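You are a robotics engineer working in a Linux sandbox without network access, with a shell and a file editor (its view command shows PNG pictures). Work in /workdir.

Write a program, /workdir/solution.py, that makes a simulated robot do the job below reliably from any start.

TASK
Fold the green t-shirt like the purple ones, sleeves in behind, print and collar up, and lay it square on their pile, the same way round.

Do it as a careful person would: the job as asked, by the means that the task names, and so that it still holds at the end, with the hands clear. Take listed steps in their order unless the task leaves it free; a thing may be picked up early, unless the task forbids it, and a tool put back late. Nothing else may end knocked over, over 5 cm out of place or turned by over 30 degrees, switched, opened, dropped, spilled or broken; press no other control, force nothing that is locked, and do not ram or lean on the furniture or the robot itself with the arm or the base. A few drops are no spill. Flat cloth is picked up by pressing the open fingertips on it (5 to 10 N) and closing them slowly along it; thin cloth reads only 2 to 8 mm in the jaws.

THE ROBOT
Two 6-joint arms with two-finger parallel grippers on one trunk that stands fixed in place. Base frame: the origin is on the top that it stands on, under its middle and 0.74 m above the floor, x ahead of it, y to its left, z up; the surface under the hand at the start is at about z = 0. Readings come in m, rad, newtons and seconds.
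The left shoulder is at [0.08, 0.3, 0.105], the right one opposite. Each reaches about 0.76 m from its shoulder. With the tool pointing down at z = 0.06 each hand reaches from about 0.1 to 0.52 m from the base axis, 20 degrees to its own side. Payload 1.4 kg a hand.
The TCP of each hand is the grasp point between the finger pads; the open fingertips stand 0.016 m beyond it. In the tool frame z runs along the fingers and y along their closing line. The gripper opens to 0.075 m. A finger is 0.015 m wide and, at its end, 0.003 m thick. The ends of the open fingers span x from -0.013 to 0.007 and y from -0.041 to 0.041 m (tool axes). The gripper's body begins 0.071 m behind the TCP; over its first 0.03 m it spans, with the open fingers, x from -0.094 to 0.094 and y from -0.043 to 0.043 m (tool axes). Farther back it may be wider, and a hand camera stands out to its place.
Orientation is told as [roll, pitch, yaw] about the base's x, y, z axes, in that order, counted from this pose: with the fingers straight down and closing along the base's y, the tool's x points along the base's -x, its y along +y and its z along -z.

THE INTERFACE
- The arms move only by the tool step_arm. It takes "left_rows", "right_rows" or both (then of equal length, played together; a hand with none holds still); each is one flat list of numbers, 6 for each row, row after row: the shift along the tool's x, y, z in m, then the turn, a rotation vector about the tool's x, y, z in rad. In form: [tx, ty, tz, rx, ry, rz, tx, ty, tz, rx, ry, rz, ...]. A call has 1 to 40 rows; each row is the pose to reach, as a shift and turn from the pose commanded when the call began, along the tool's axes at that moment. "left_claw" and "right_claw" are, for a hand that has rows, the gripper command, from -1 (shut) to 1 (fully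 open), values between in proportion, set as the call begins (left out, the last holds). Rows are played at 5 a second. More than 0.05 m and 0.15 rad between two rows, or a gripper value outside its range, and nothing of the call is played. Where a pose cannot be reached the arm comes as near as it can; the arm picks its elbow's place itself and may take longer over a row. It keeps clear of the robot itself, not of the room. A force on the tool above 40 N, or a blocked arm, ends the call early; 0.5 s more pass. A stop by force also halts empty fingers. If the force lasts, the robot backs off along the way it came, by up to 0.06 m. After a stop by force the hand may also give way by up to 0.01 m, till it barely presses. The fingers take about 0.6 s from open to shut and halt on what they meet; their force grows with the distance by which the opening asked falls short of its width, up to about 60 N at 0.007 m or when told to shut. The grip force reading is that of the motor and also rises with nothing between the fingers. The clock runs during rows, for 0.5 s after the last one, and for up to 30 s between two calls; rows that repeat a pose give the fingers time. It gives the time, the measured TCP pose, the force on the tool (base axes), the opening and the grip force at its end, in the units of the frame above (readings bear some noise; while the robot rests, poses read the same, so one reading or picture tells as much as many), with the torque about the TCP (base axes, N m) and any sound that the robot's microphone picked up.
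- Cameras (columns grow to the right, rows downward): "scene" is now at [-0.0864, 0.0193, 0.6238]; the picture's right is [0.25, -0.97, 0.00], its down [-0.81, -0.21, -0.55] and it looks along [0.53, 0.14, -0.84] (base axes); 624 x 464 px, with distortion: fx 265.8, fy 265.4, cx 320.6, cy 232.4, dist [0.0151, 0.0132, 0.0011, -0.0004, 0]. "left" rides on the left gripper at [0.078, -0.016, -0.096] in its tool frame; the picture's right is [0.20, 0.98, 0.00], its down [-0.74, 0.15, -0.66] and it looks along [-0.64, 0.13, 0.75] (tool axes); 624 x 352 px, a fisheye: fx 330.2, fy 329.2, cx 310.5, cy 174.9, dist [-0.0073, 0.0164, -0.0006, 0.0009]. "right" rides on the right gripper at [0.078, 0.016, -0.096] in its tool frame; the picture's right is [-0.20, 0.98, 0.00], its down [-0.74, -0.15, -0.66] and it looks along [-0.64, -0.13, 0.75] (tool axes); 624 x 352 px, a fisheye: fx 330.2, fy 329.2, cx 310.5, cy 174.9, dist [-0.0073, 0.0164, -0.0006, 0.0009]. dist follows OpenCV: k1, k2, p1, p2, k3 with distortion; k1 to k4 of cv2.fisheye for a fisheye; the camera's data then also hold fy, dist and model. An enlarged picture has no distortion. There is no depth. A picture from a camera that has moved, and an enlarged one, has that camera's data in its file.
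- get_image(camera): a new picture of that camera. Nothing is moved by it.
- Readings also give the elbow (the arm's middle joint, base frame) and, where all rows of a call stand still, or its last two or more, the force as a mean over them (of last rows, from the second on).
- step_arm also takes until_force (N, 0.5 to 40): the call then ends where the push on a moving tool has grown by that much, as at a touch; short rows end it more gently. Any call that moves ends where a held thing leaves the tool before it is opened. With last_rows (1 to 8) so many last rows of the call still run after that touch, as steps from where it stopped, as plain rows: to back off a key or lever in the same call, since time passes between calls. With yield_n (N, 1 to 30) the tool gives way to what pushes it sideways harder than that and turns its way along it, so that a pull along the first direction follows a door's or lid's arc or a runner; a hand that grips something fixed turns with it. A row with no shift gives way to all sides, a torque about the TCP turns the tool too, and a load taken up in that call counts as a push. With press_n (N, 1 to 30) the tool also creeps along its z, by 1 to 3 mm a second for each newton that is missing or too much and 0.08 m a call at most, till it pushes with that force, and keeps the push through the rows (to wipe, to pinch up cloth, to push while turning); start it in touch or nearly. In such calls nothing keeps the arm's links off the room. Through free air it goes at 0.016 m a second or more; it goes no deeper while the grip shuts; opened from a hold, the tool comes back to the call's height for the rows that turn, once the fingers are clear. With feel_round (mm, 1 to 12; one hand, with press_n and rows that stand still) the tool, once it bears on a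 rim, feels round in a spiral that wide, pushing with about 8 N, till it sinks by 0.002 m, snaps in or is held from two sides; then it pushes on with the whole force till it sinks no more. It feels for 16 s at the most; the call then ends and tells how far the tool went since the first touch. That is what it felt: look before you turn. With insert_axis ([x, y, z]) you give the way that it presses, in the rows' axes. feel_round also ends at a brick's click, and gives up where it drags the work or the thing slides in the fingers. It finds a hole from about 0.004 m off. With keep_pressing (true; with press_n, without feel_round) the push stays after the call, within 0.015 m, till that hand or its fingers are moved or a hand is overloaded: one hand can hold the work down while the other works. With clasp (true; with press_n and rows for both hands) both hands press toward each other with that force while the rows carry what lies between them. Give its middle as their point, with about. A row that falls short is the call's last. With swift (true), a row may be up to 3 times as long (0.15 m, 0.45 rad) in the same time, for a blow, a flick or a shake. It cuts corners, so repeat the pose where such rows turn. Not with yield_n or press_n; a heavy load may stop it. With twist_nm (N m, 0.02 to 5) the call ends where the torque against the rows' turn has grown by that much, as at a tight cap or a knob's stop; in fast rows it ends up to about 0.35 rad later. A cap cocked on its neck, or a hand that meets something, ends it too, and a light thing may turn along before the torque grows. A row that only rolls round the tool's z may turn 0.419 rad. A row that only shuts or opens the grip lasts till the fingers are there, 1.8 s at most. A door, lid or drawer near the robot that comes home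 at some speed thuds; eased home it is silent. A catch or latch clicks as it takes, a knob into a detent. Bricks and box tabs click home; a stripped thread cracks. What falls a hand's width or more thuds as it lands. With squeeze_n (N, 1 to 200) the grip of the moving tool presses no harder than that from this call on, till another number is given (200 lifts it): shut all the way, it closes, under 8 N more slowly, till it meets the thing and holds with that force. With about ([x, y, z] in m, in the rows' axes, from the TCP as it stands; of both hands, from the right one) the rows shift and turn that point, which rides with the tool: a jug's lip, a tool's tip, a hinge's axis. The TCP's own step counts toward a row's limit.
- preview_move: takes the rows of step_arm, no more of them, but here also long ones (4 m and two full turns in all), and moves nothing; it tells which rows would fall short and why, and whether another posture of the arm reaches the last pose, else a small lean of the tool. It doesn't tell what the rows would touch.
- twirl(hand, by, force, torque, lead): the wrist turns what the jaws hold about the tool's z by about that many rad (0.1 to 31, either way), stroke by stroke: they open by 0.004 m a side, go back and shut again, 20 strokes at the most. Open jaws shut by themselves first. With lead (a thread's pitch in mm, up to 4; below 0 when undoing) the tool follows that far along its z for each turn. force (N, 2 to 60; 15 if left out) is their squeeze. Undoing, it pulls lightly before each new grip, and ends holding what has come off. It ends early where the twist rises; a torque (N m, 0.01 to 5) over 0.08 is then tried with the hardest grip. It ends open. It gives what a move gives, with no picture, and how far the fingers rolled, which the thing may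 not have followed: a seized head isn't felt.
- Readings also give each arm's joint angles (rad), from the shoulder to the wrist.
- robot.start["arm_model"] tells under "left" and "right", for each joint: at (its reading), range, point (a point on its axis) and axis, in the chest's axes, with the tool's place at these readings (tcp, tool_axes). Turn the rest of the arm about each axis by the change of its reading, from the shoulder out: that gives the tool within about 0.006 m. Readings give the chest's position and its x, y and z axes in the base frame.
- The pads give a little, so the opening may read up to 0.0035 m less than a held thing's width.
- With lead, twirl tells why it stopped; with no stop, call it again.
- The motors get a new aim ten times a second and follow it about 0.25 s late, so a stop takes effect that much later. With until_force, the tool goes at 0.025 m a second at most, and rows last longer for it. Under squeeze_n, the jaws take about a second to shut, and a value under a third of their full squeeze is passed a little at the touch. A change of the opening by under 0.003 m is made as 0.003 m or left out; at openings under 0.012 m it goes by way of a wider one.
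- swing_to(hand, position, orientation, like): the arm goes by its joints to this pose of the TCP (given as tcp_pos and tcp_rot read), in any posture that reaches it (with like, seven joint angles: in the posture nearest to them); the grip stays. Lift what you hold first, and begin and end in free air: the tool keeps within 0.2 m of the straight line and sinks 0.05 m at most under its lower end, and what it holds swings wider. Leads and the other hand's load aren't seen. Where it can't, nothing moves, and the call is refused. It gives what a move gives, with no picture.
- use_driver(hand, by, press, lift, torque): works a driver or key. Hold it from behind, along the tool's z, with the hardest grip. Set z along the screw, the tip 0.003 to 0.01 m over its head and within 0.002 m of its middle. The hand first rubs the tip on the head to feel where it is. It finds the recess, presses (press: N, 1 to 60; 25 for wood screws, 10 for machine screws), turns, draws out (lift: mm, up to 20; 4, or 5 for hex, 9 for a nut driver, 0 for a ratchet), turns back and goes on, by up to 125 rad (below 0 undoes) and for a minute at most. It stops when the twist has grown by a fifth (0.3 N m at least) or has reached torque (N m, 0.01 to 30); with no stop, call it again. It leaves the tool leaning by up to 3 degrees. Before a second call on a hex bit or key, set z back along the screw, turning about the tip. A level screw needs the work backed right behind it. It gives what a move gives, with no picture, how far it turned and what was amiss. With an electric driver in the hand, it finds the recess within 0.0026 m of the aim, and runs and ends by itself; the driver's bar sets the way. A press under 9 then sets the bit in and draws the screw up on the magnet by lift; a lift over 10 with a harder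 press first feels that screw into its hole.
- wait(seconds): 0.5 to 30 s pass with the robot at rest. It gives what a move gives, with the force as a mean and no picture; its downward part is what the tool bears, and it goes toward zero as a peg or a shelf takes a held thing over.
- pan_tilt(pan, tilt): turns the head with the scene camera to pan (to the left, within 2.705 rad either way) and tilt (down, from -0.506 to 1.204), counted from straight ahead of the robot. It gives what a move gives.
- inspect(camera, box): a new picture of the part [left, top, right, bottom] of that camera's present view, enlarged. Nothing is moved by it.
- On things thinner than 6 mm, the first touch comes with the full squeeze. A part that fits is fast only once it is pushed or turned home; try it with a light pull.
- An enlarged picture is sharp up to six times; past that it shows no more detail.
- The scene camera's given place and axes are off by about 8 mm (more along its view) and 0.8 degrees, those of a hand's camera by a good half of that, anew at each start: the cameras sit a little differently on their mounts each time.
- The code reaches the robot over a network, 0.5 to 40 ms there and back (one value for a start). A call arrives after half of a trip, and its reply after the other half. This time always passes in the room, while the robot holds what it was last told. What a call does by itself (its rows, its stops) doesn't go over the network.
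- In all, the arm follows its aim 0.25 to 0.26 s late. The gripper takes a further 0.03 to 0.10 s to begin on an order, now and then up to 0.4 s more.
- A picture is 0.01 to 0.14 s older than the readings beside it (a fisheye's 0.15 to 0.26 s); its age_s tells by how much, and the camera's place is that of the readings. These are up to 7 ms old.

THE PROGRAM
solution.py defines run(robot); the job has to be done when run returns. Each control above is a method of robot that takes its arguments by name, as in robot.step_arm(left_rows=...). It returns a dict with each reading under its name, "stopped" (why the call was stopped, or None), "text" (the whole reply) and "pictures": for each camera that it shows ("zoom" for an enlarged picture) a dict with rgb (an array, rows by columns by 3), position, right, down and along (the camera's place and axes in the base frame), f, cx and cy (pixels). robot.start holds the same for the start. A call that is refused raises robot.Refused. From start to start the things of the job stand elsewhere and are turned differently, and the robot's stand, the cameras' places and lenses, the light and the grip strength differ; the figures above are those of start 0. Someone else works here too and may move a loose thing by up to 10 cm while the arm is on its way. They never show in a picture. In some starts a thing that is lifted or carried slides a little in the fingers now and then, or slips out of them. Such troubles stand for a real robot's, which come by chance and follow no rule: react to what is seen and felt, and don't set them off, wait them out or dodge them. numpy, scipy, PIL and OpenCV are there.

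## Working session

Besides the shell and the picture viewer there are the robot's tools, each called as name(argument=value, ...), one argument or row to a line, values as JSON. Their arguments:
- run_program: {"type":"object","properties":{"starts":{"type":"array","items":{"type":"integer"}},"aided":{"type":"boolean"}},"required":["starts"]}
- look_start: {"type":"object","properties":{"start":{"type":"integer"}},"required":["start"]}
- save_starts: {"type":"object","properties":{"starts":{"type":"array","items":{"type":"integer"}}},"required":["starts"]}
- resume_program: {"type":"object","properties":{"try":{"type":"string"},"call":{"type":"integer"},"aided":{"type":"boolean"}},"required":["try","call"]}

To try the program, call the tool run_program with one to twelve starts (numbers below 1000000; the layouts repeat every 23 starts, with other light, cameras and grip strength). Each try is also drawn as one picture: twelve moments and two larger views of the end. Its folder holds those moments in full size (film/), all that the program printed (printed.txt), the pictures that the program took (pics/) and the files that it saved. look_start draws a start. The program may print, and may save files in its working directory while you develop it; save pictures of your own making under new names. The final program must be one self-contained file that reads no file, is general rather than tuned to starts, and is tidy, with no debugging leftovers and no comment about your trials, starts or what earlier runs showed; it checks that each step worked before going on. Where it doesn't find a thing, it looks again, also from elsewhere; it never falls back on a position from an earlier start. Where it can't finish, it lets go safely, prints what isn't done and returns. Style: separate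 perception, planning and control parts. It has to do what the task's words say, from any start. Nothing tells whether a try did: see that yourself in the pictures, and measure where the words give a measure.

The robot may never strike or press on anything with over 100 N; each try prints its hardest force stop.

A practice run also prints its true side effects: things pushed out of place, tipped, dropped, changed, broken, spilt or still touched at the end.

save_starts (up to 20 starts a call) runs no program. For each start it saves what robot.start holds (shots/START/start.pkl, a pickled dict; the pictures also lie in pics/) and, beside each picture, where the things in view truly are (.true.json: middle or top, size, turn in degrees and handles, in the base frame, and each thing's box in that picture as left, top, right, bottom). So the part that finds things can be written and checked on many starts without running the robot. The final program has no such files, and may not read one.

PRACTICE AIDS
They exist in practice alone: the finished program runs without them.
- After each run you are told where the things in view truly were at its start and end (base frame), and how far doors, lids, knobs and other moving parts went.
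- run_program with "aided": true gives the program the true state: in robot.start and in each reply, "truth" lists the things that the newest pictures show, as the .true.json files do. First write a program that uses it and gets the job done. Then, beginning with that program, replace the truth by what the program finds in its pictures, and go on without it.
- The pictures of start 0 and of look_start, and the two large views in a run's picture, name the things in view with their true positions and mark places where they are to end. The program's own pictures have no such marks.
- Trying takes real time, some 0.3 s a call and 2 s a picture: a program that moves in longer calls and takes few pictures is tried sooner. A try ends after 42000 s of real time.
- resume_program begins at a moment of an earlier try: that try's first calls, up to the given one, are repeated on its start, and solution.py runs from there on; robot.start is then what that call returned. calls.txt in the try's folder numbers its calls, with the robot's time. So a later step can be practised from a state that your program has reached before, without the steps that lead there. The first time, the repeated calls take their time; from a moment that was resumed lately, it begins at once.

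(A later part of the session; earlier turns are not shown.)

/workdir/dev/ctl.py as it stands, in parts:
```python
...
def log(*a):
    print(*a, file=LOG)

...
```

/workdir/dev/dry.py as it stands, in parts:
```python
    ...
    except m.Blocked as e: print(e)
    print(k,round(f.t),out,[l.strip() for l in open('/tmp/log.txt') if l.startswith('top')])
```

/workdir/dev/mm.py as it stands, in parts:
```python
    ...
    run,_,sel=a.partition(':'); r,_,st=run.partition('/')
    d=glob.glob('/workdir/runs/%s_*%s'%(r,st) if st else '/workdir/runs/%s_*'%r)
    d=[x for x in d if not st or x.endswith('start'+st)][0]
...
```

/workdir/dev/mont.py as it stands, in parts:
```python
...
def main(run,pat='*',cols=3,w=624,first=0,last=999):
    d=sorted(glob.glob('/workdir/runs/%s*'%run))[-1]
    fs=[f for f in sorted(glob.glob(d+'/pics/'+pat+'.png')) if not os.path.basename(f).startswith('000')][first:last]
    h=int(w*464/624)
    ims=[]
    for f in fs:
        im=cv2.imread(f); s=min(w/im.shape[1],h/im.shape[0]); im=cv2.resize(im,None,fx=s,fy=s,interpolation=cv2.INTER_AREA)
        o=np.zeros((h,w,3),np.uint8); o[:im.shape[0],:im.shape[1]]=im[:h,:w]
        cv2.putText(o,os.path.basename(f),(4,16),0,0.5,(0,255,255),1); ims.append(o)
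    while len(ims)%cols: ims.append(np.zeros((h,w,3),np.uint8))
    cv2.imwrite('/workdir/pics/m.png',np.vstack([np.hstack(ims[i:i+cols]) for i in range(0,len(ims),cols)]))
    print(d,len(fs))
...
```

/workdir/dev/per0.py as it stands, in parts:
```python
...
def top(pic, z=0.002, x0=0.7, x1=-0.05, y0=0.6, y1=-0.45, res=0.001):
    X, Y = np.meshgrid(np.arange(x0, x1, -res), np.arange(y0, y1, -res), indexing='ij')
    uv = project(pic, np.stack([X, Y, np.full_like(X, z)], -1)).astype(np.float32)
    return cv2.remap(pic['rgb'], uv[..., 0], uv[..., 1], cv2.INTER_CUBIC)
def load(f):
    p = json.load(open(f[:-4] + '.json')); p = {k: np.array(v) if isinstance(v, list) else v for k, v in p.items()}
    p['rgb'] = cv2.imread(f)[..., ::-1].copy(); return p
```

run_program(
  starts=[0,1,2,3,4,5,6,7,8,9,11,13],
  aided=true,
)

```text
start 0: the program ran to its end; ended at 114 s after 105 calls; force stops 0; side effects: night tee is still touched; picture: runs/014_start0/film.png
truly, at the start (base frame, m): green t-shirt middle [0.311, 0.027, 0.002], its own corners (two of the hem, then the upper outer ends) [[0.586, 0.185, 0.002], [0.554, -0.178, 0.003], [0.16, -0.235, 0.003], [0.209, 0.311, 0.003]], the middle of its top edge [0.088, 0.047, 0.002], 100% lying open; folded purple t-shirt middle [0.46, 0.408, 0.031], turned 89.0 degrees; folded purple t-shirt middle [0.454, 0.401, 0.01], turned 87.0 degrees
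truly, at the end (base frame, m): green t-shirt middle [0.323, 0.029, 0.014], its own corners (two of the hem, then the upper outer ends) [[0.243, 0.049, 0.032], [0.184, -0.054, 0.021], [0.329, 0.079, 0.011], [0.325, -0.013, 0.011]], the middle of its top edge [0.228, 0.019, 0.002], 26% lying open
ERR Blocked('stopped in row 4 (right hand): the held thing left the tool; the commanded pose is now the measured one')

start 1: the program ran to its end; ended at 123 s after 149 calls; force stops 0; side effects: night tee is still touched; picture: runs/014_start1/film.png
truly, at the start (base frame, m): green t-shirt middle [0.33, 0.027, 0.002], its own corners (two of the hem, then the upper outer ends) [[0.588, 0.212, 0.002], [0.591, -0.153, 0.003], [0.205, -0.248, 0.003], [0.201, 0.301, 0.003]], the middle of its top edge [0.106, 0.025, 0.002], 100% lying open; folded purple t-shirt middle [0.408, 0.405, 0.031], turned 99.0 degrees; folded purple t-shirt middle [0.403, 0.398, 0.01], turned 96.0 degrees
truly, at the end (base frame, m): green t-shirt middle [0.359, 0.04, 0.012], its own corners (two of the hem, then the upper outer ends) [[0.238, 0.074, 0.005], [0.246, -0.032, 0.003], [0.35, 0.103, 0.01], [0.345, -0.018, 0.013]], the middle of its top edge [0.245, 0.037, 0.002], 27% lying open; folded purple t-shirt middle [0.403, 0.398, 0.01], turned 96.0 degrees; folded purple t-shirt middle [0.408, 0.405, 0.031], turned 99.0 degrees
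ERR Blocked('empty page')

start 2: the program ran to its end; ended at 164 s after 143 calls; force stops 0; side effects: none; picture: runs/014_start2/film.png
truly, at the start (base frame, m): green t-shirt middle [0.317, -0.022, 0.002], its own corners (two of the hem, then the upper outer ends) [[0.589, 0.14, 0.002], [0.562, -0.223, 0.003], [0.169, -0.286, 0.003], [0.211, 0.261, 0.003]], the middle of its top edge [0.093, -0.005, 0.002], 100% lying open; folded purple t-shirt middle [0.393, 0.363, 0.031], turned 89.0 degrees; folded purple t-shirt middle [0.387, 0.357, 0.01], turned 86.0 degrees
truly, at the end (base frame, m): green t-shirt middle [0.417, 0.307, 0.046], its own corners (two of the hem, then the upper outer ends) [[0.301, 0.248, 0.002], [0.341, 0.123, 0.002], [0.411, 0.34, 0.05], [0.368, 0.299, 0.042]], the middle of its top edge [0.383, 0.498, 0.022], 30% lying open; folded purple t-shirt middle [0.393, 0.363, 0.031], turned 89.0 degrees; folded purple t-shirt middle [0.387, 0.357, 0.01], turned 86.0 degrees

start 3: the program ran to its end; ended at 118 s after 138 calls; force stops 0; side effects: night tee is still touched; picture: runs/014_start3/film.png
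truly, at the start (base frame, m): green t-shirt middle [0.299, 0.016, 0.002], its own corners (two of the hem, then the upper outer ends) [[0.581, 0.161, 0.002], [0.531, -0.2, 0.003], [0.136, -0.238, 0.003], [0.211, 0.306, 0.003]], the middle of its top edge [0.077, 0.047, 0.002], 100% lying open; folded purple t-shirt middle [0.432, 0.361, 0.031], turned 83.0 degrees; folded purple t-shirt middle [0.425, 0.356, 0.01], turned 80.0 degrees
truly, at the end (base frame, m): green t-shirt middle [0.308, 0.018, 0.011], its own corners (two of the hem, then the upper outer ends) [[0.209, 0.057, 0.037], [0.154, -0.032, 0.009], [0.309, 0.056, 0.007], [0.3, -0.02, 0.017]], the middle of its top edge [0.209, 0.031, 0.002], 27% lying open; folded purple t-shirt middle [0.425, 0.356, 0.01], turned 80.0 degrees; folded purple t-shirt middle [0.432, 0.361, 0.031], turned 83.0 degrees
ERR Blocked('page corr: rm can: row 1 (row 1: the arm would meet the other arm; short by 0.007 m and 0.017 rad)')

start 4: the program ran to its end; ended at 119 s after 143 calls; force stops 0; side effects: night tee is still touched; picture: runs/014_start4/film.png
truly, at the start (base frame, m): green t-shirt middle [0.305, -0.035, 0.002], its own corners (two of the hem, then the upper outer ends) [[0.567, 0.145, 0.002], [0.563, -0.219, 0.003], [0.176, -0.308, 0.003], [0.181, 0.241, 0.003]], the middle of its top edge [0.081, -0.033, 0.002], 100% lying open; folded purple t-shirt middle [0.379, 0.356, 0.031], turned 83.0 degrees; folded purple t-shirt middle [0.372, 0.35, 0.01], turned 80.0 degrees
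truly, at the end (base frame, m): green t-shirt middle [0.335, -0.041, 0.012], its own corners (two of the hem, then the upper outer ends) [[0.21, 0.038, 0.002], [0.205, -0.099, 0.005], [0.329, 0.017, 0.012], [0.335, -0.11, 0.012]], the middle of its top edge [0.219, -0.038, 0.002], 28% lying open; folded purple t-shirt middle [0.372, 0.35, 0.01], turned 80.0 degrees; folded purple t-shirt middle [0.379, 0.356, 0.031], turned 83.0 degrees
ERR Blocked('empty page')

start 5: the program ran to its end; ended at 90 s after 104 calls; force stops 1, the hardest at 53 N; side effects: night tee is still touched; picture: runs/014_start5/film.png
truly, at the start (base frame, m): green t-shirt middle [0.325, 0.017, 0.002], its own corners (two of the hem, then the upper outer ends) [[0.585, 0.199, 0.002], [0.584, -0.166, 0.003], [0.197, -0.257, 0.003], [0.198, 0.292, 0.003]], the middle of its top edge [0.101, 0.018, 0.002], 100% lying open; folded purple t-shirt middle [0.461, 0.394, 0.031], turned 88.0 degrees; folded purple t-shirt middle [0.455, 0.388, 0.01], turned 86.0 degrees
truly, at the end (base frame, m): green t-shirt middle [0.334, 0.01, 0.006], its own corners (two of the hem, then the upper outer ends) [[0.583, 0.014, 0.018], [0.561, -0.053, 0.021], [0.228, 0.063, 0.013], [0.219, -0.025, 0.019]], the middle of its top edge [0.113, 0.04, 0.002], 54% lying open; folded purple t-shirt middle [0.455, 0.388, 0.01], turned 86.0 degrees; folded purple t-shirt middle [0.461, 0.394, 0.031], turned 88.0 degrees
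ERR Blocked('stopped in row 15 (right hand): the force on the tool passed its limit at 53 N (the readings are from after the

start 6: the program ran to its end; ended at 118 s after 102 calls; force stops 0; side effects: night tee is still touched; picture: runs/014_start6/film.png
truly, at the start (base frame, m): green t-shirt middle [0.306, 0.006, 0.002], its own corners (two of the hem, then the upper outer ends) [[0.588, 0.153, 0.002], [0.539, -0.209, 0.003], [0.143, -0.249, 0.003], [0.216, 0.296, 0.003]], the middle of its top edge [0.084, 0.036, 0.002], 100% lying open; folded purple t-shirt middle [0.489, 0.35, 0.031], turned 86.0 degrees; folded purple t-shirt middle [0.483, 0.344, 0.01], turned 84.0 degrees
truly, at the end (base frame, m): green t-shirt middle [0.302, -0.001, 0.012], its own corners (two of the hem, then the upper outer ends) [[0.205, 0.026, 0.03], [0.16, -0.041, 0.017], [0.308, 0.039, 0.005], [0.294, -0.052, 0.016]], the middle of its top edge [0.203, 0.022, 0.002], 26% lying open
ERR Blocked('empty page')

start 7: the program ran to its end; ended at 115 s after 123 calls; force stops 0; side effects: night tee is still touched; picture: runs/014_start7/film.png
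truly, at the start (base frame, m): green t-shirt middle [0.304, 0.017, 0.002], its own corners (two of the hem, then the upper outer ends) [[0.573, 0.187, 0.002], [0.555, -0.177, 0.003], [0.164, -0.251, 0.003], [0.191, 0.298, 0.003]], the middle of its top edge [0.081, 0.028, 0.002], 100% lying open; folded purple t-shirt middle [0.362, 0.417, 0.031], turned 87.0 degrees; folded purple t-shirt middle [0.356, 0.411, 0.01], turned 84.0 degrees
truly, at the end (base frame, m): green t-shirt middle [0.322, 0.008, 0.011], its own corners (two of the hem, then the upper outer ends) [[0.195, 0.055, 0.007], [0.201, -0.051, 0.005], [0.311, 0.056, 0.008], [0.3, -0.027, 0.012]], the middle of its top edge [0.206, 0.013, 0.002], 28% lying open
ERR Blocked('empty page')

start 8: the program ran to its end; ended at 126 s after 111 calls; force stops 0; side effects: night tee is still touched; picture: runs/014_start8/film.png
truly, at the start (base frame, m): green t-shirt middle [0.315, 0.022, 0.002], its own corners (two of the hem, then the upper outer ends) [[0.59, 0.179, 0.002], [0.556, -0.184, 0.003], [0.162, -0.239, 0.003], [0.214, 0.307, 0.003]], the middle of its top edge [0.092, 0.043, 0.002], 100% lying open; folded purple t-shirt middle [0.396, 0.414, 0.031], turned 90.0 degrees; folded purple t-shirt middle [0.391, 0.408, 0.01], turned 87.0 degrees
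truly, at the end (base frame, m): green t-shirt middle [0.333, 0.028, 0.011], its own corners (two of the hem, then the upper outer ends) [[0.196, 0.092, 0.003], [0.233, -0.007, 0.032], [0.335, 0.068, 0.009], [0.32, -0.012, 0.017]], the middle of its top edge [0.224, 0.033, 0.002], 28% lying open
ERR Blocked('empty page')

start 9: the program ran to its end; ended at 112 s after 100 calls; force stops 0; side effects: none; picture: runs/014_start9/film.png
truly, at the start (base frame, m): green t-shirt middle [0.317, 0.012, 0.002], its own corners (two of the hem, then the upper outer ends) [[0.586, 0.18, 0.002], [0.567, -0.184, 0.003], [0.176, -0.255, 0.003], [0.205, 0.293, 0.003]], the middle of its top edge [0.094, 0.024, 0.002], 100% lying open; folded purple t-shirt middle [0.444, 0.38, 0.031], turned 89.0 degrees; folded purple t-shirt middle [0.439, 0.374, 0.01], turned 87.0 degrees
truly, at the end (base frame, m): green t-shirt middle [0.334, -0.006, 0.014], its own corners (two of the hem, then the upper outer ends) [[0.205, 0.0, 0.025], [0.237, -0.01, 0.035], [0.356, 0.058, 0.011], [0.339, -0.078, 0.012]], the middle of its top edge [0.245, 0.008, 0.002], 24% lying open
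ERR Blocked('empty page')

start 11: the program ran to its end; ended at 114 s after 98 calls; force stops 0; side effects: night tee is still touched; picture: runs/014_start11/film.png
truly, at the start (base frame, m): green t-shirt middle [0.325, -0.034, 0.002], its own corners (two of the hem, then the upper outer ends) [[0.572, 0.165, 0.002], [0.597, -0.199, 0.003], [0.217, -0.317, 0.003], [0.18, 0.231, 0.003]], the middle of its top edge [0.102, -0.05, 0.002], 100% lying open; folded purple t-shirt middle [0.433, 0.299, 0.031], turned 100.0 degrees; folded purple t-shirt middle [0.428, 0.291, 0.01], turned 97.0 degrees
truly, at the end (base frame, m): green t-shirt middle [0.344, -0.047, 0.012], its own corners (two of the hem, then the upper outer ends) [[0.205, -0.024, 0.002], [0.227, -0.062, 0.018], [0.34, 0.007, 0.011], [0.344, -0.099, 0.015]], the middle of its top edge [0.239, -0.054, 0.002], 27% lying open; folded purple t-shirt middle [0.428, 0.291, 0.01], turned 97.0 degrees; folded purple t-shirt middle [0.433, 0.299, 0.031], turned 100.0 degrees
ERR Blocked('empty page')

start 13: the program ran to its end; ended at 119 s after 153 calls; force stops 0; side effects: night tee is still touched; picture: runs/014_start13/film.png
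truly, at the start (base frame, m): green t-shirt middle [0.308, 0.03, 0.002], its own corners (two of the hem, then the upper outer ends) [[0.578, 0.198, 0.002], [0.557, -0.167, 0.003], [0.166, -0.237, 0.003], [0.197, 0.311, 0.003]], the middle of its top edge [0.084, 0.043, 0.002], 100% lying open; folded purple t-shirt middle [0.431, 0.39, 0.031], turned 88.0 degrees; folded purple t-shirt middle [0.425, 0.384, 0.01], turned 86.0 degrees
truly, at the end (base frame, m): green t-shirt middle [0.349, 0.006, 0.012], its own corners (two of the hem, then the upper outer ends) [[0.225, 0.059, 0.006], [0.233, -0.053, 0.006], [0.34, 0.038, 0.011], [0.33, -0.035, 0.011]], the middle of its top edge [0.231, 0.004, 0.002], 26% lying open
ERR Blocked('empty page')
```

```bash
cd /workdir/dev; cat > tv.py <<'E'
"""top views: tv.py cols z x0,x1,y0,y1 scale run/starts:tag,tag (last picture with that LOOK tag; tag#n for the nth)"""
import sys,glob,os
from per0 import *
cols=int(sys.argv[1]); z=float(sys.argv[2]); x0,x1,y0,y1=map(float,sys.argv[3].split(',')); res=0.001/float(sys.argv[4]); ims=[]
for a in sys.argv[5:]:
    run,_,sel=a.partition(':'); r,_,sts=run.partition('/')
    ds=sorted(glob.glob('/workdir/runs/%s_*'%r),key=lambda d:(len(d),d))
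    if sts: ds=[x for s in sts.split(',') for x in ds if x.split('start')[-1]==s]
    for d in ds:
        fs=sorted(glob.glob(d+'/pics/*zoom.png')); tags=[l[5:].split(' own')[0].strip() for l in open(d+'/log.txt') if l.startswith('LOOK')]
        for x in sel.split(','):
            x,_,n=x.partition('#'); m=[f for f,t in zip(fs,tags) if t==x]
            try: f=m[int(n or -1)]
            except IndexError: continue
            im=top(load(f),z,x1,x0,y1,y0,res)[...,::-1].copy()
            im=np.clip(im+1.0*(im.astype(float)-cv2.GaussianBlur(im,(0,0),5)),0,255).astype(np.uint8)
            for gx in np.arange(-1,1,0.1):
                for gy in np.arange(-1,1,0.1): cv2.circle(im,(int((y1-gy)/res),int((x1-gx)/res)),1,(255,255,255),-1)
            t=d.split('start')[-1]+' '+x
            cv2.putText(im,t,(4,14),0,0.45,(0,0,0),3); cv2.putText(im,t,(4,14),0,0.45,(0,255,255),1); ims.append(im)
while len(ims)%cols: ims.append(np.zeros_like(ims[0]))
cv2.imwrite('/workdir/pics/m.png',np.vstack([np.hstack(ims[i:i+cols]) for i in range(0,len(ims),cols)]))
E
python3 tv.py 4 0.012 0.13,0.53,-0.19,0.19 0.95 014/0,3,6,9,1,4,7,13,2,8,11:folded 014/2:turned; cd ../runs; for d in 014_start{0,3,6,9,1,4,7,13,2,5,8,11}; do echo "$d"; grep -h "PINCH half\|PINCH page\|PINCH tr\|PACKET" $d/log.txt | sed 's/  */ /g; s/\.\([] ]\)/\1/g' | cut -c1-130; done; grep -h "PINCH sl\|PINCH hem" 014_*/log.txt | awk '{print $2,$3,($5>0.0005)}' | sort | uniq -c
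```

```text
014_start0
PINCH half left gap 0.0031 moved 10 miss [-5 2 5] right gap 0.0027 moved 13 miss [-1 -2 5]
PACKET folded [0.301 0.046 0 ] yaw 0.3 size 0.207 0.219 beyond 0.017 -0.008
PINCH page left gap 0.0031 moved 18 miss [-15 1 25] right gap 0.0012 moved 12 miss [-14 -17 10]
014_start3
PINCH half left gap 0.0029 moved 13 miss [-2 -0 5] right gap 0.0022 moved 12 miss [-4 -3 6]
PACKET folded [0.301 0.019 0 ] yaw -4.9 size 0.212 0.219 beyond 0.027 -0.011
014_start6
PINCH half left gap 0.0035 moved 18 miss [0 5 2] right gap 0.0018 moved 11 miss [-3 -2 6]
PACKET folded [ 0.297 -0.006 0 ] yaw -7.1 size 0.215 0.215 beyond 0.020 -0.013
PINCH page left gap 0.0016 moved 28 miss [-29 11 47] right gap 0.0000 moved 23 miss [-26 -26 9]
014_start9
PINCH half left gap 0.0047 moved 12 miss [-0 4 1] right gap 0.0029 moved 15 miss [-1 0 3]
PACKET folded [ 0.325 -0.009 0 ] yaw -3.8 size 0.214 0.196 beyond 0.011 -0.018
PINCH page left gap 0.0000 moved 27 miss [-26 14 57] right gap 0.0000 moved 16 miss [-29 -33 5]
014_start1
PINCH half left gap 0.0024 moved 22 miss [-5 3 3] right gap 0.0047 moved 15 miss [ 1 -0 11]
PACKET folded [0.354 0.044 0 ] yaw 4.5 size 0.233 0.210 beyond 0.010 -0.012
PINCH page left gap 0.0000 moved 19 miss [-23 1 47] right gap 0.0000 moved 20 miss [-23 -25 10]
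014_start4
PINCH half left gap 0.0045 moved 21 miss [-3 2 8] right gap 0.0050 moved 16 miss [-1 -1 1]
PACKET folded [ 0.331 -0.043 0 ] yaw -2.0 size 0.233 0.213 beyond 0.012 -0.020
PINCH page left gap 0.0000 moved 15 miss [-26 20 9] right gap 0.0000 moved 19 miss [-33 2 41]
014_start7
PINCH half left gap 0.0036 moved 21 miss [-4 4 4] right gap 0.0036 moved 18 miss [-4 -2 7]
PACKET folded [0.316 0.007 0 ] yaw -0.4 size 0.230 0.223 beyond 0.010 -0.011
PINCH page left gap 0.0029 moved 23 miss [-27 -5 37] right gap 0.0000 moved 15 miss [-32 -25 8]
014_start13
PINCH half left gap 0.0046 moved 16 miss [-3 3 4] right gap 0.0027 moved 19 miss [-6 -4 5]
PACKET folded [0.337 0.005 0 ] yaw -3.9 size 0.226 0.223 beyond 0.015 -0.015
PINCH page left gap 0.0039 moved 9 miss [-15 23 13] right gap 0.0000 moved 21 miss [-26 -38 8]
014_start2
PINCH half left gap 0.0049 moved 18 miss [-1 0 4] right gap 0.0035 moved 19 miss [-6 -1 4]
PACKET folded [ 0.316 -0.028 0 ] yaw -6.8 size 0.221 0.218 beyond 0.023 -0.016
PINCH page left gap 0.0020 moved 18 miss [-26 20 5] right gap 0.0026 moved 27 miss [-24 3 31]
PACKET turned [0.354 0.035 0 ] yaw -34.7 size 0.173 0.264 beyond 0.034 -0.040
PINCH transfer left gap 0.0014 moved 12 miss [-3 4 2] right gap 0.0023 moved 15 miss [-5 -3 3]
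PACKET placed [0.407 0.29 0 ] yaw -16.1 size 0.136 0.371 beyond 0.055 -0.050
014_start5
014_start8
PINCH half left gap 0.0053 moved 16 miss [-6 -2 10] right gap 0.0029 moved 20 miss [-2 -1 6]
PACKET folded [0.329 0.025 0 ] yaw -5.0 size 0.218 0.219 beyond 0.029 -0.014
PINCH page left gap 0.0018 moved 19 miss [-30 0 40] right gap 0.0000 moved 15 miss [-30 -21 7]
014_start11
PINCH half left gap 0.0050 moved 16 miss [-4 1 4] right gap 0.0036 moved 20 miss [-1 -2 4]
PACKET folded [ 0.344 -0.055 0 ] yaw 0.2 size 0.220 0.208 beyond 0.022 -0.015
PINCH page left gap 0.0000 moved 13 miss [-22 29 7] right gap 0.0000 moved 17 miss [-25 -19 44]
      1 hem left 0
     12 hem left 1
     12 hem right 1
     12 sleeve left 1
     12 sleeve right 1
```

View /workdir/pics/m.png

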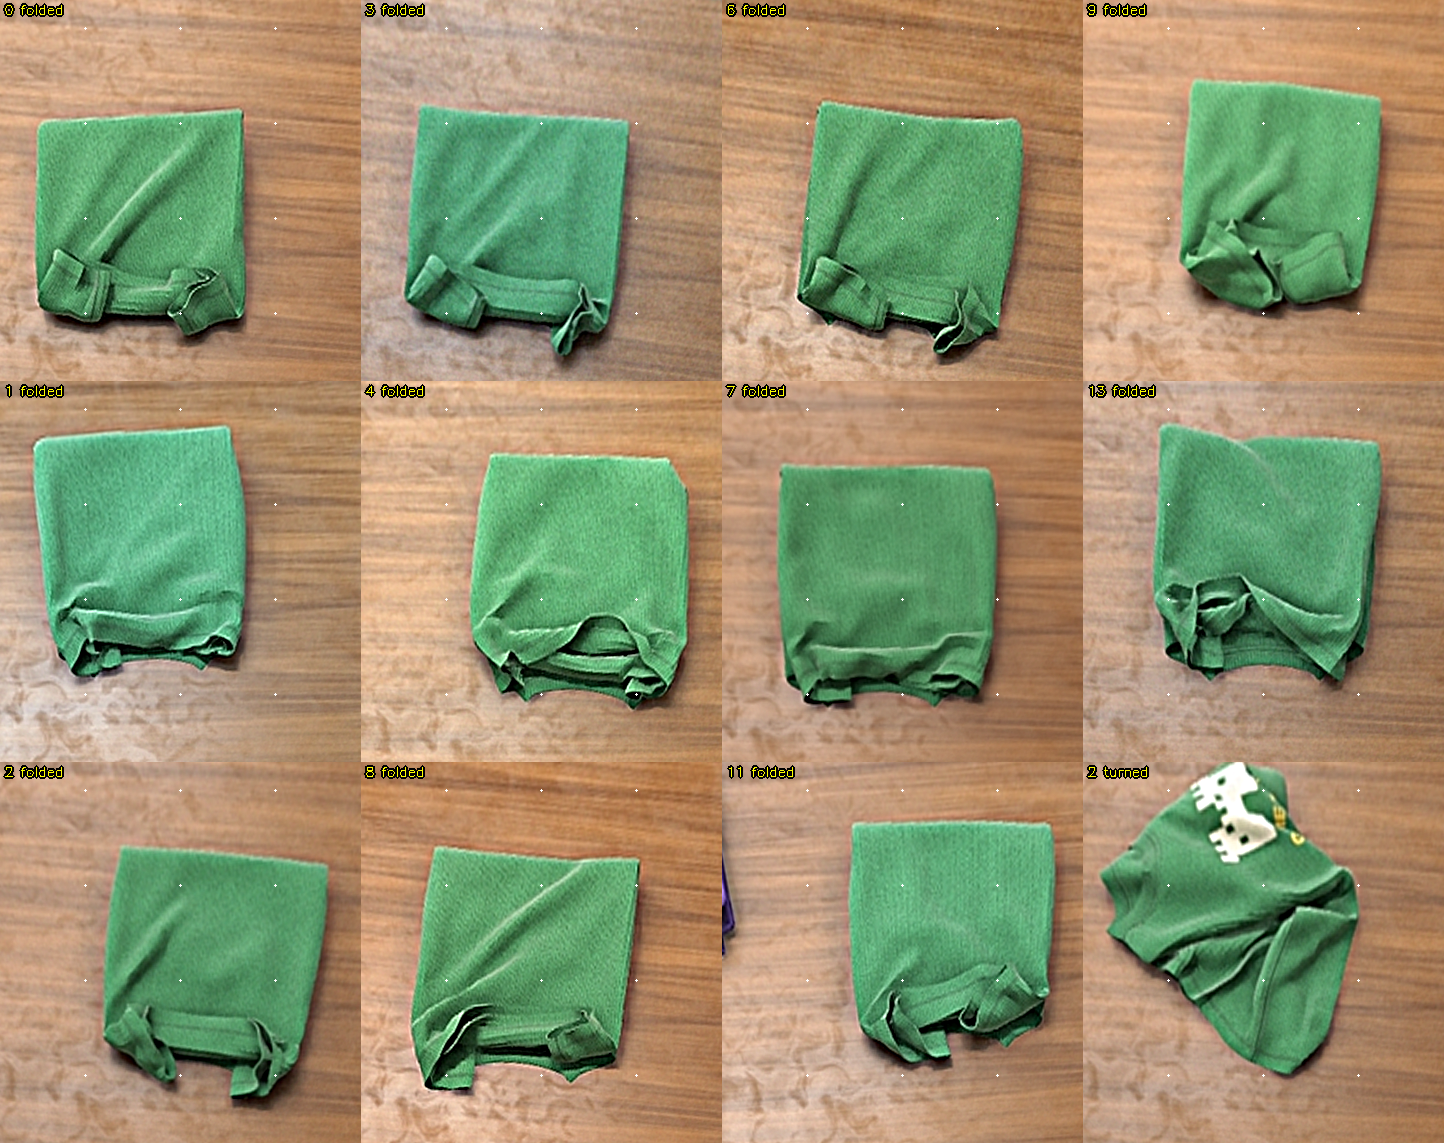

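```bash
cd /workdir/runs; ls 014_start7/film 014_start7/pics | tr '\n' ' '; grep -A1 "^page" 014_start7/log.txt | sed 's/  */ /g' | cut -c1-260; grep -B2 -A2 "passed its" 014_start5/log.txt | head -5| sed 's/  */ /g' | cut -c1-400; grep choose 014_start5/log.txt | tail -2; python3 - <<'E'
import cv2,glob,numpy as np
a=cv2.imread('014_start7/film.png')[600:]; b=cv2.imread('014_start4/film.png')[600:]
cv2.imwrite('/workdir/pics/m.png',np.vstack([a,b]))
E
```

```text
014_start7/film: 00_0s.png 01_9s.png 02_20s.png 03_25s.png 04_36s.png 05_48s.png 06_60s.png 07_75s.png 08_88s.png 09_93s.png 10_108s.png 11_115s.png  014_start7/pics: 000_left.json 000_left.png 000_right.json 000_right.png 000_scene.json 000_scene.png 003_scene.json 003_scene.png 004_zoom.json 004_zoom.png 005_zoom.json 005_zoom.png 006_zoom.json 006_zoom.png 013_right.json 013_right.png 018_right.json 018_right.png 026_zoom.json 026_zoom.png 066_left.json 066_left.png 072_left.json 072_left.png 080_zoom.json 080_zoom.png 081_zoom.json 081_zoom.png 088_right.json 088_right.png 095_zoom.json 095_zoom.png 102_left.json 102_left.png 110_zoom.json 110_zoom.png 118_left.json 118_left.png 119_right.json 119_right.png 123_zoom.json 123_zoom.png 125_zoom.json 125_zoom.png 130_zoom.json 130_zoom.png 138_left.json 138_left.png 139_right.json 139_right.png page above t=107.9 | l [ 0.3923 -0.0909 0.0629] lead [2, 80, 5, -62, 52, 16] F [-0.5, 0.7, 11.5] gap 0.0464 | r [ 0.2169 -0.1161 0.0174] lead [3, -17, -15, -87, 42, 16] F [0.4, -1.4, -4.3] gap 0.0457
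 err l [-9.1 5.8 23.9] 2deg r [-19.5 -24. -21.6] 8deg
page corr t=109.0 | l [ 0.3847 -0.0944 0.0497] lead [9, 63, 32, -90, 91, 9] F [6.6, -5.9, 15.8] gap 0.0464 | r [ 0.2105 -0.1173 0.0118] lead [0, -42, -30, -125, 77, 16] F [-0.5, 2.8, -9.7] gap 0.0457
 err l [-16.7 2.3 20.7] 4deg r [-25.8 -25.3 -17.2] 9deg
page down t=112.0 | l [ 0.3807 -0.1029 0.0438] lead [14, 90, 67, -120, 149, -7] F [7.0, -5.1, 22.3] gap 0.0464 | r [ 0.2073 -0.1182 0.0061] lead [1, 59, 45, -227, 78, 14] F [-6.8, -6.0, 26.8] gap 0.0446
 err l [-20.7 -6.2 42.8] 8deg r [-29.1 -26.1 5.1] 9deg
page push t=113.4 | l [ 0.3747 -0.1013 0.0372] lead [12, 53, 46, 23, 31, -14] F [-4.0, 8.4, 5.7] gap 0.0464 | r [ 0.2041 -0.1172 0.0075] lead [-4, 50, 38, 28, -30, 4] F [-0.5, -3.4, 14.8] gap 0.0454
page shut t=114.7 | l [ 0.357 -0.0744 0.0331] lead [38, 38, 85, -63, 140, -5] F [12.8, -6.6, 17.4] gap 0.0029 | r [ 0.2025 -0.1015 0.008 ] lead [-11, 36, 58, 3, -52, 52] F [0.7, 4.2, 15.3] gap 0.0000
PINCH page left gap 0.0029 moved 23 miss [-27. -5. 37.] right gap 0.0000 moved 15 miss [-32. -25. 8.]
choose left [0.578 0.067 0. ] yaw -50 d 0.00 tilt 0.56
choose right [ 0.557 -0.088 0. ] yaw 40 d 0.00 tilt 0.40
half above t=90.1 stopped in row 15 (right hand): the force on the tool passed its limit at 53 N (the readings are from after the stop); the commanded pose is now the measured one | l [0.572 0.0713 0.0154] lead [8, -74, 54, -67, -19, -18] F [-5.4, 1.1, -2.4] gap 0.0443 | r [ 0.5437 -0.0892 0.0171] lead [-3, -56, 21, -63, -15, -14] F [0.0, -0.4, 2.2] gap 0.0443 stops so far: 1, the hardest at 53 N 
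Traceback (most recent call last):
 File "solution.py", line 675, in run
choose left [0.578 0.067 0.   ] yaw -50 d 0.00 tilt 0.56
choose right [ 0.557 -0.088  0.   ] yaw 40 d 0.00 tilt 0.40
```

View /workdir/pics/m.png

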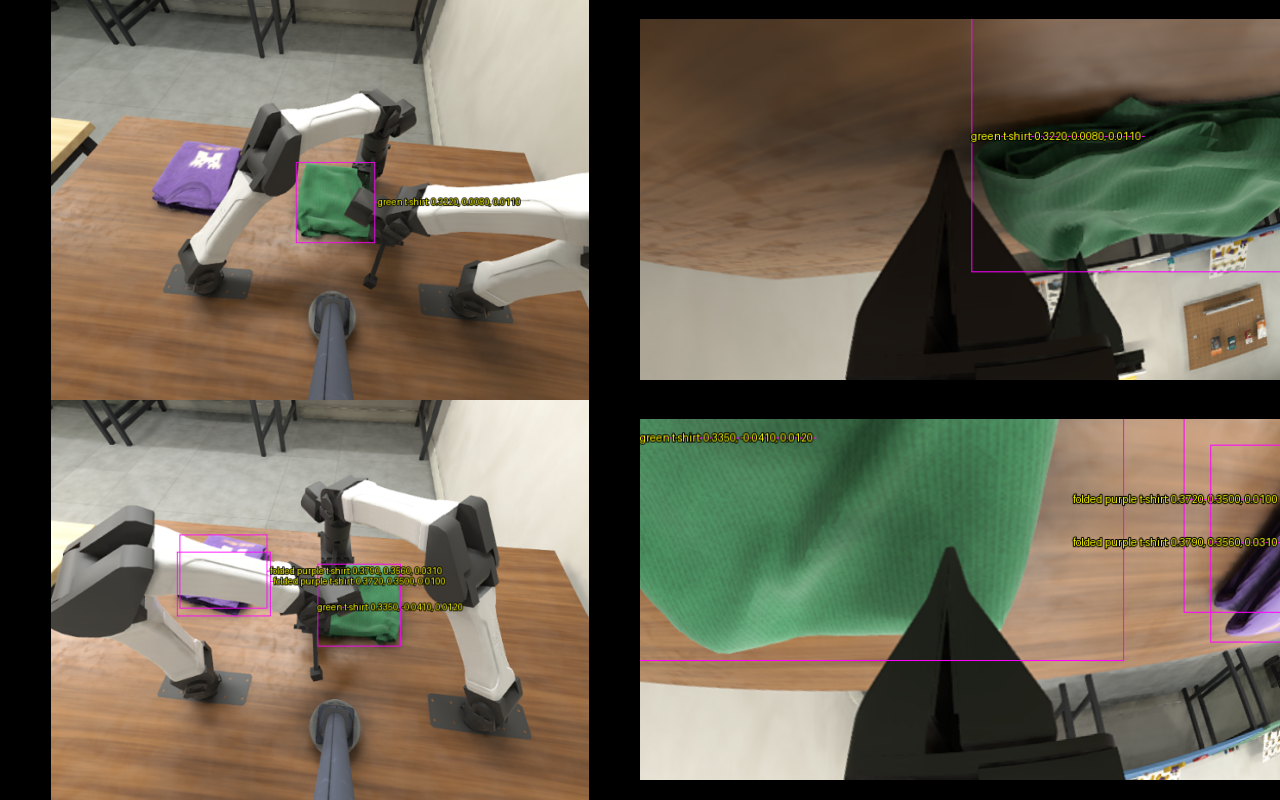

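```bash
cd /workdir/runs; python3 - <<'E'
import cv2,glob,numpy as np
a=cv2.imread('014_start7/pics/123_zoom.png'); b=cv2.imread('014_start7/pics/125_zoom.png'); print(a.shape)
c=cv2.imread('014_start7/film/11_115s.png'); print(c.shape)
h,w=c.shape[:2]; c=c[int(h*.18):int(h*.78),int(w*.42):int(w*.9)]
d=cv2.imread('014_start4/film/'+sorted(__import__('os').listdir('014_start4/film'))[-1])[int(h*.15):int(h*.75),int(w*.28):int(w*.76)]
f=lambda x:cv2.resize((255*(x/255.)**0.6).astype(np.uint8),(700,560),interpolation=cv2.INTER_CUBIC)
cv2.imwrite('/workdir/pics/m.png',np.vstack([np.hstack([f(a),f(b)]),np.hstack([f(c),f(d)])]))
E
```

```text
(458, 624, 3)
(400, 640, 3)
```

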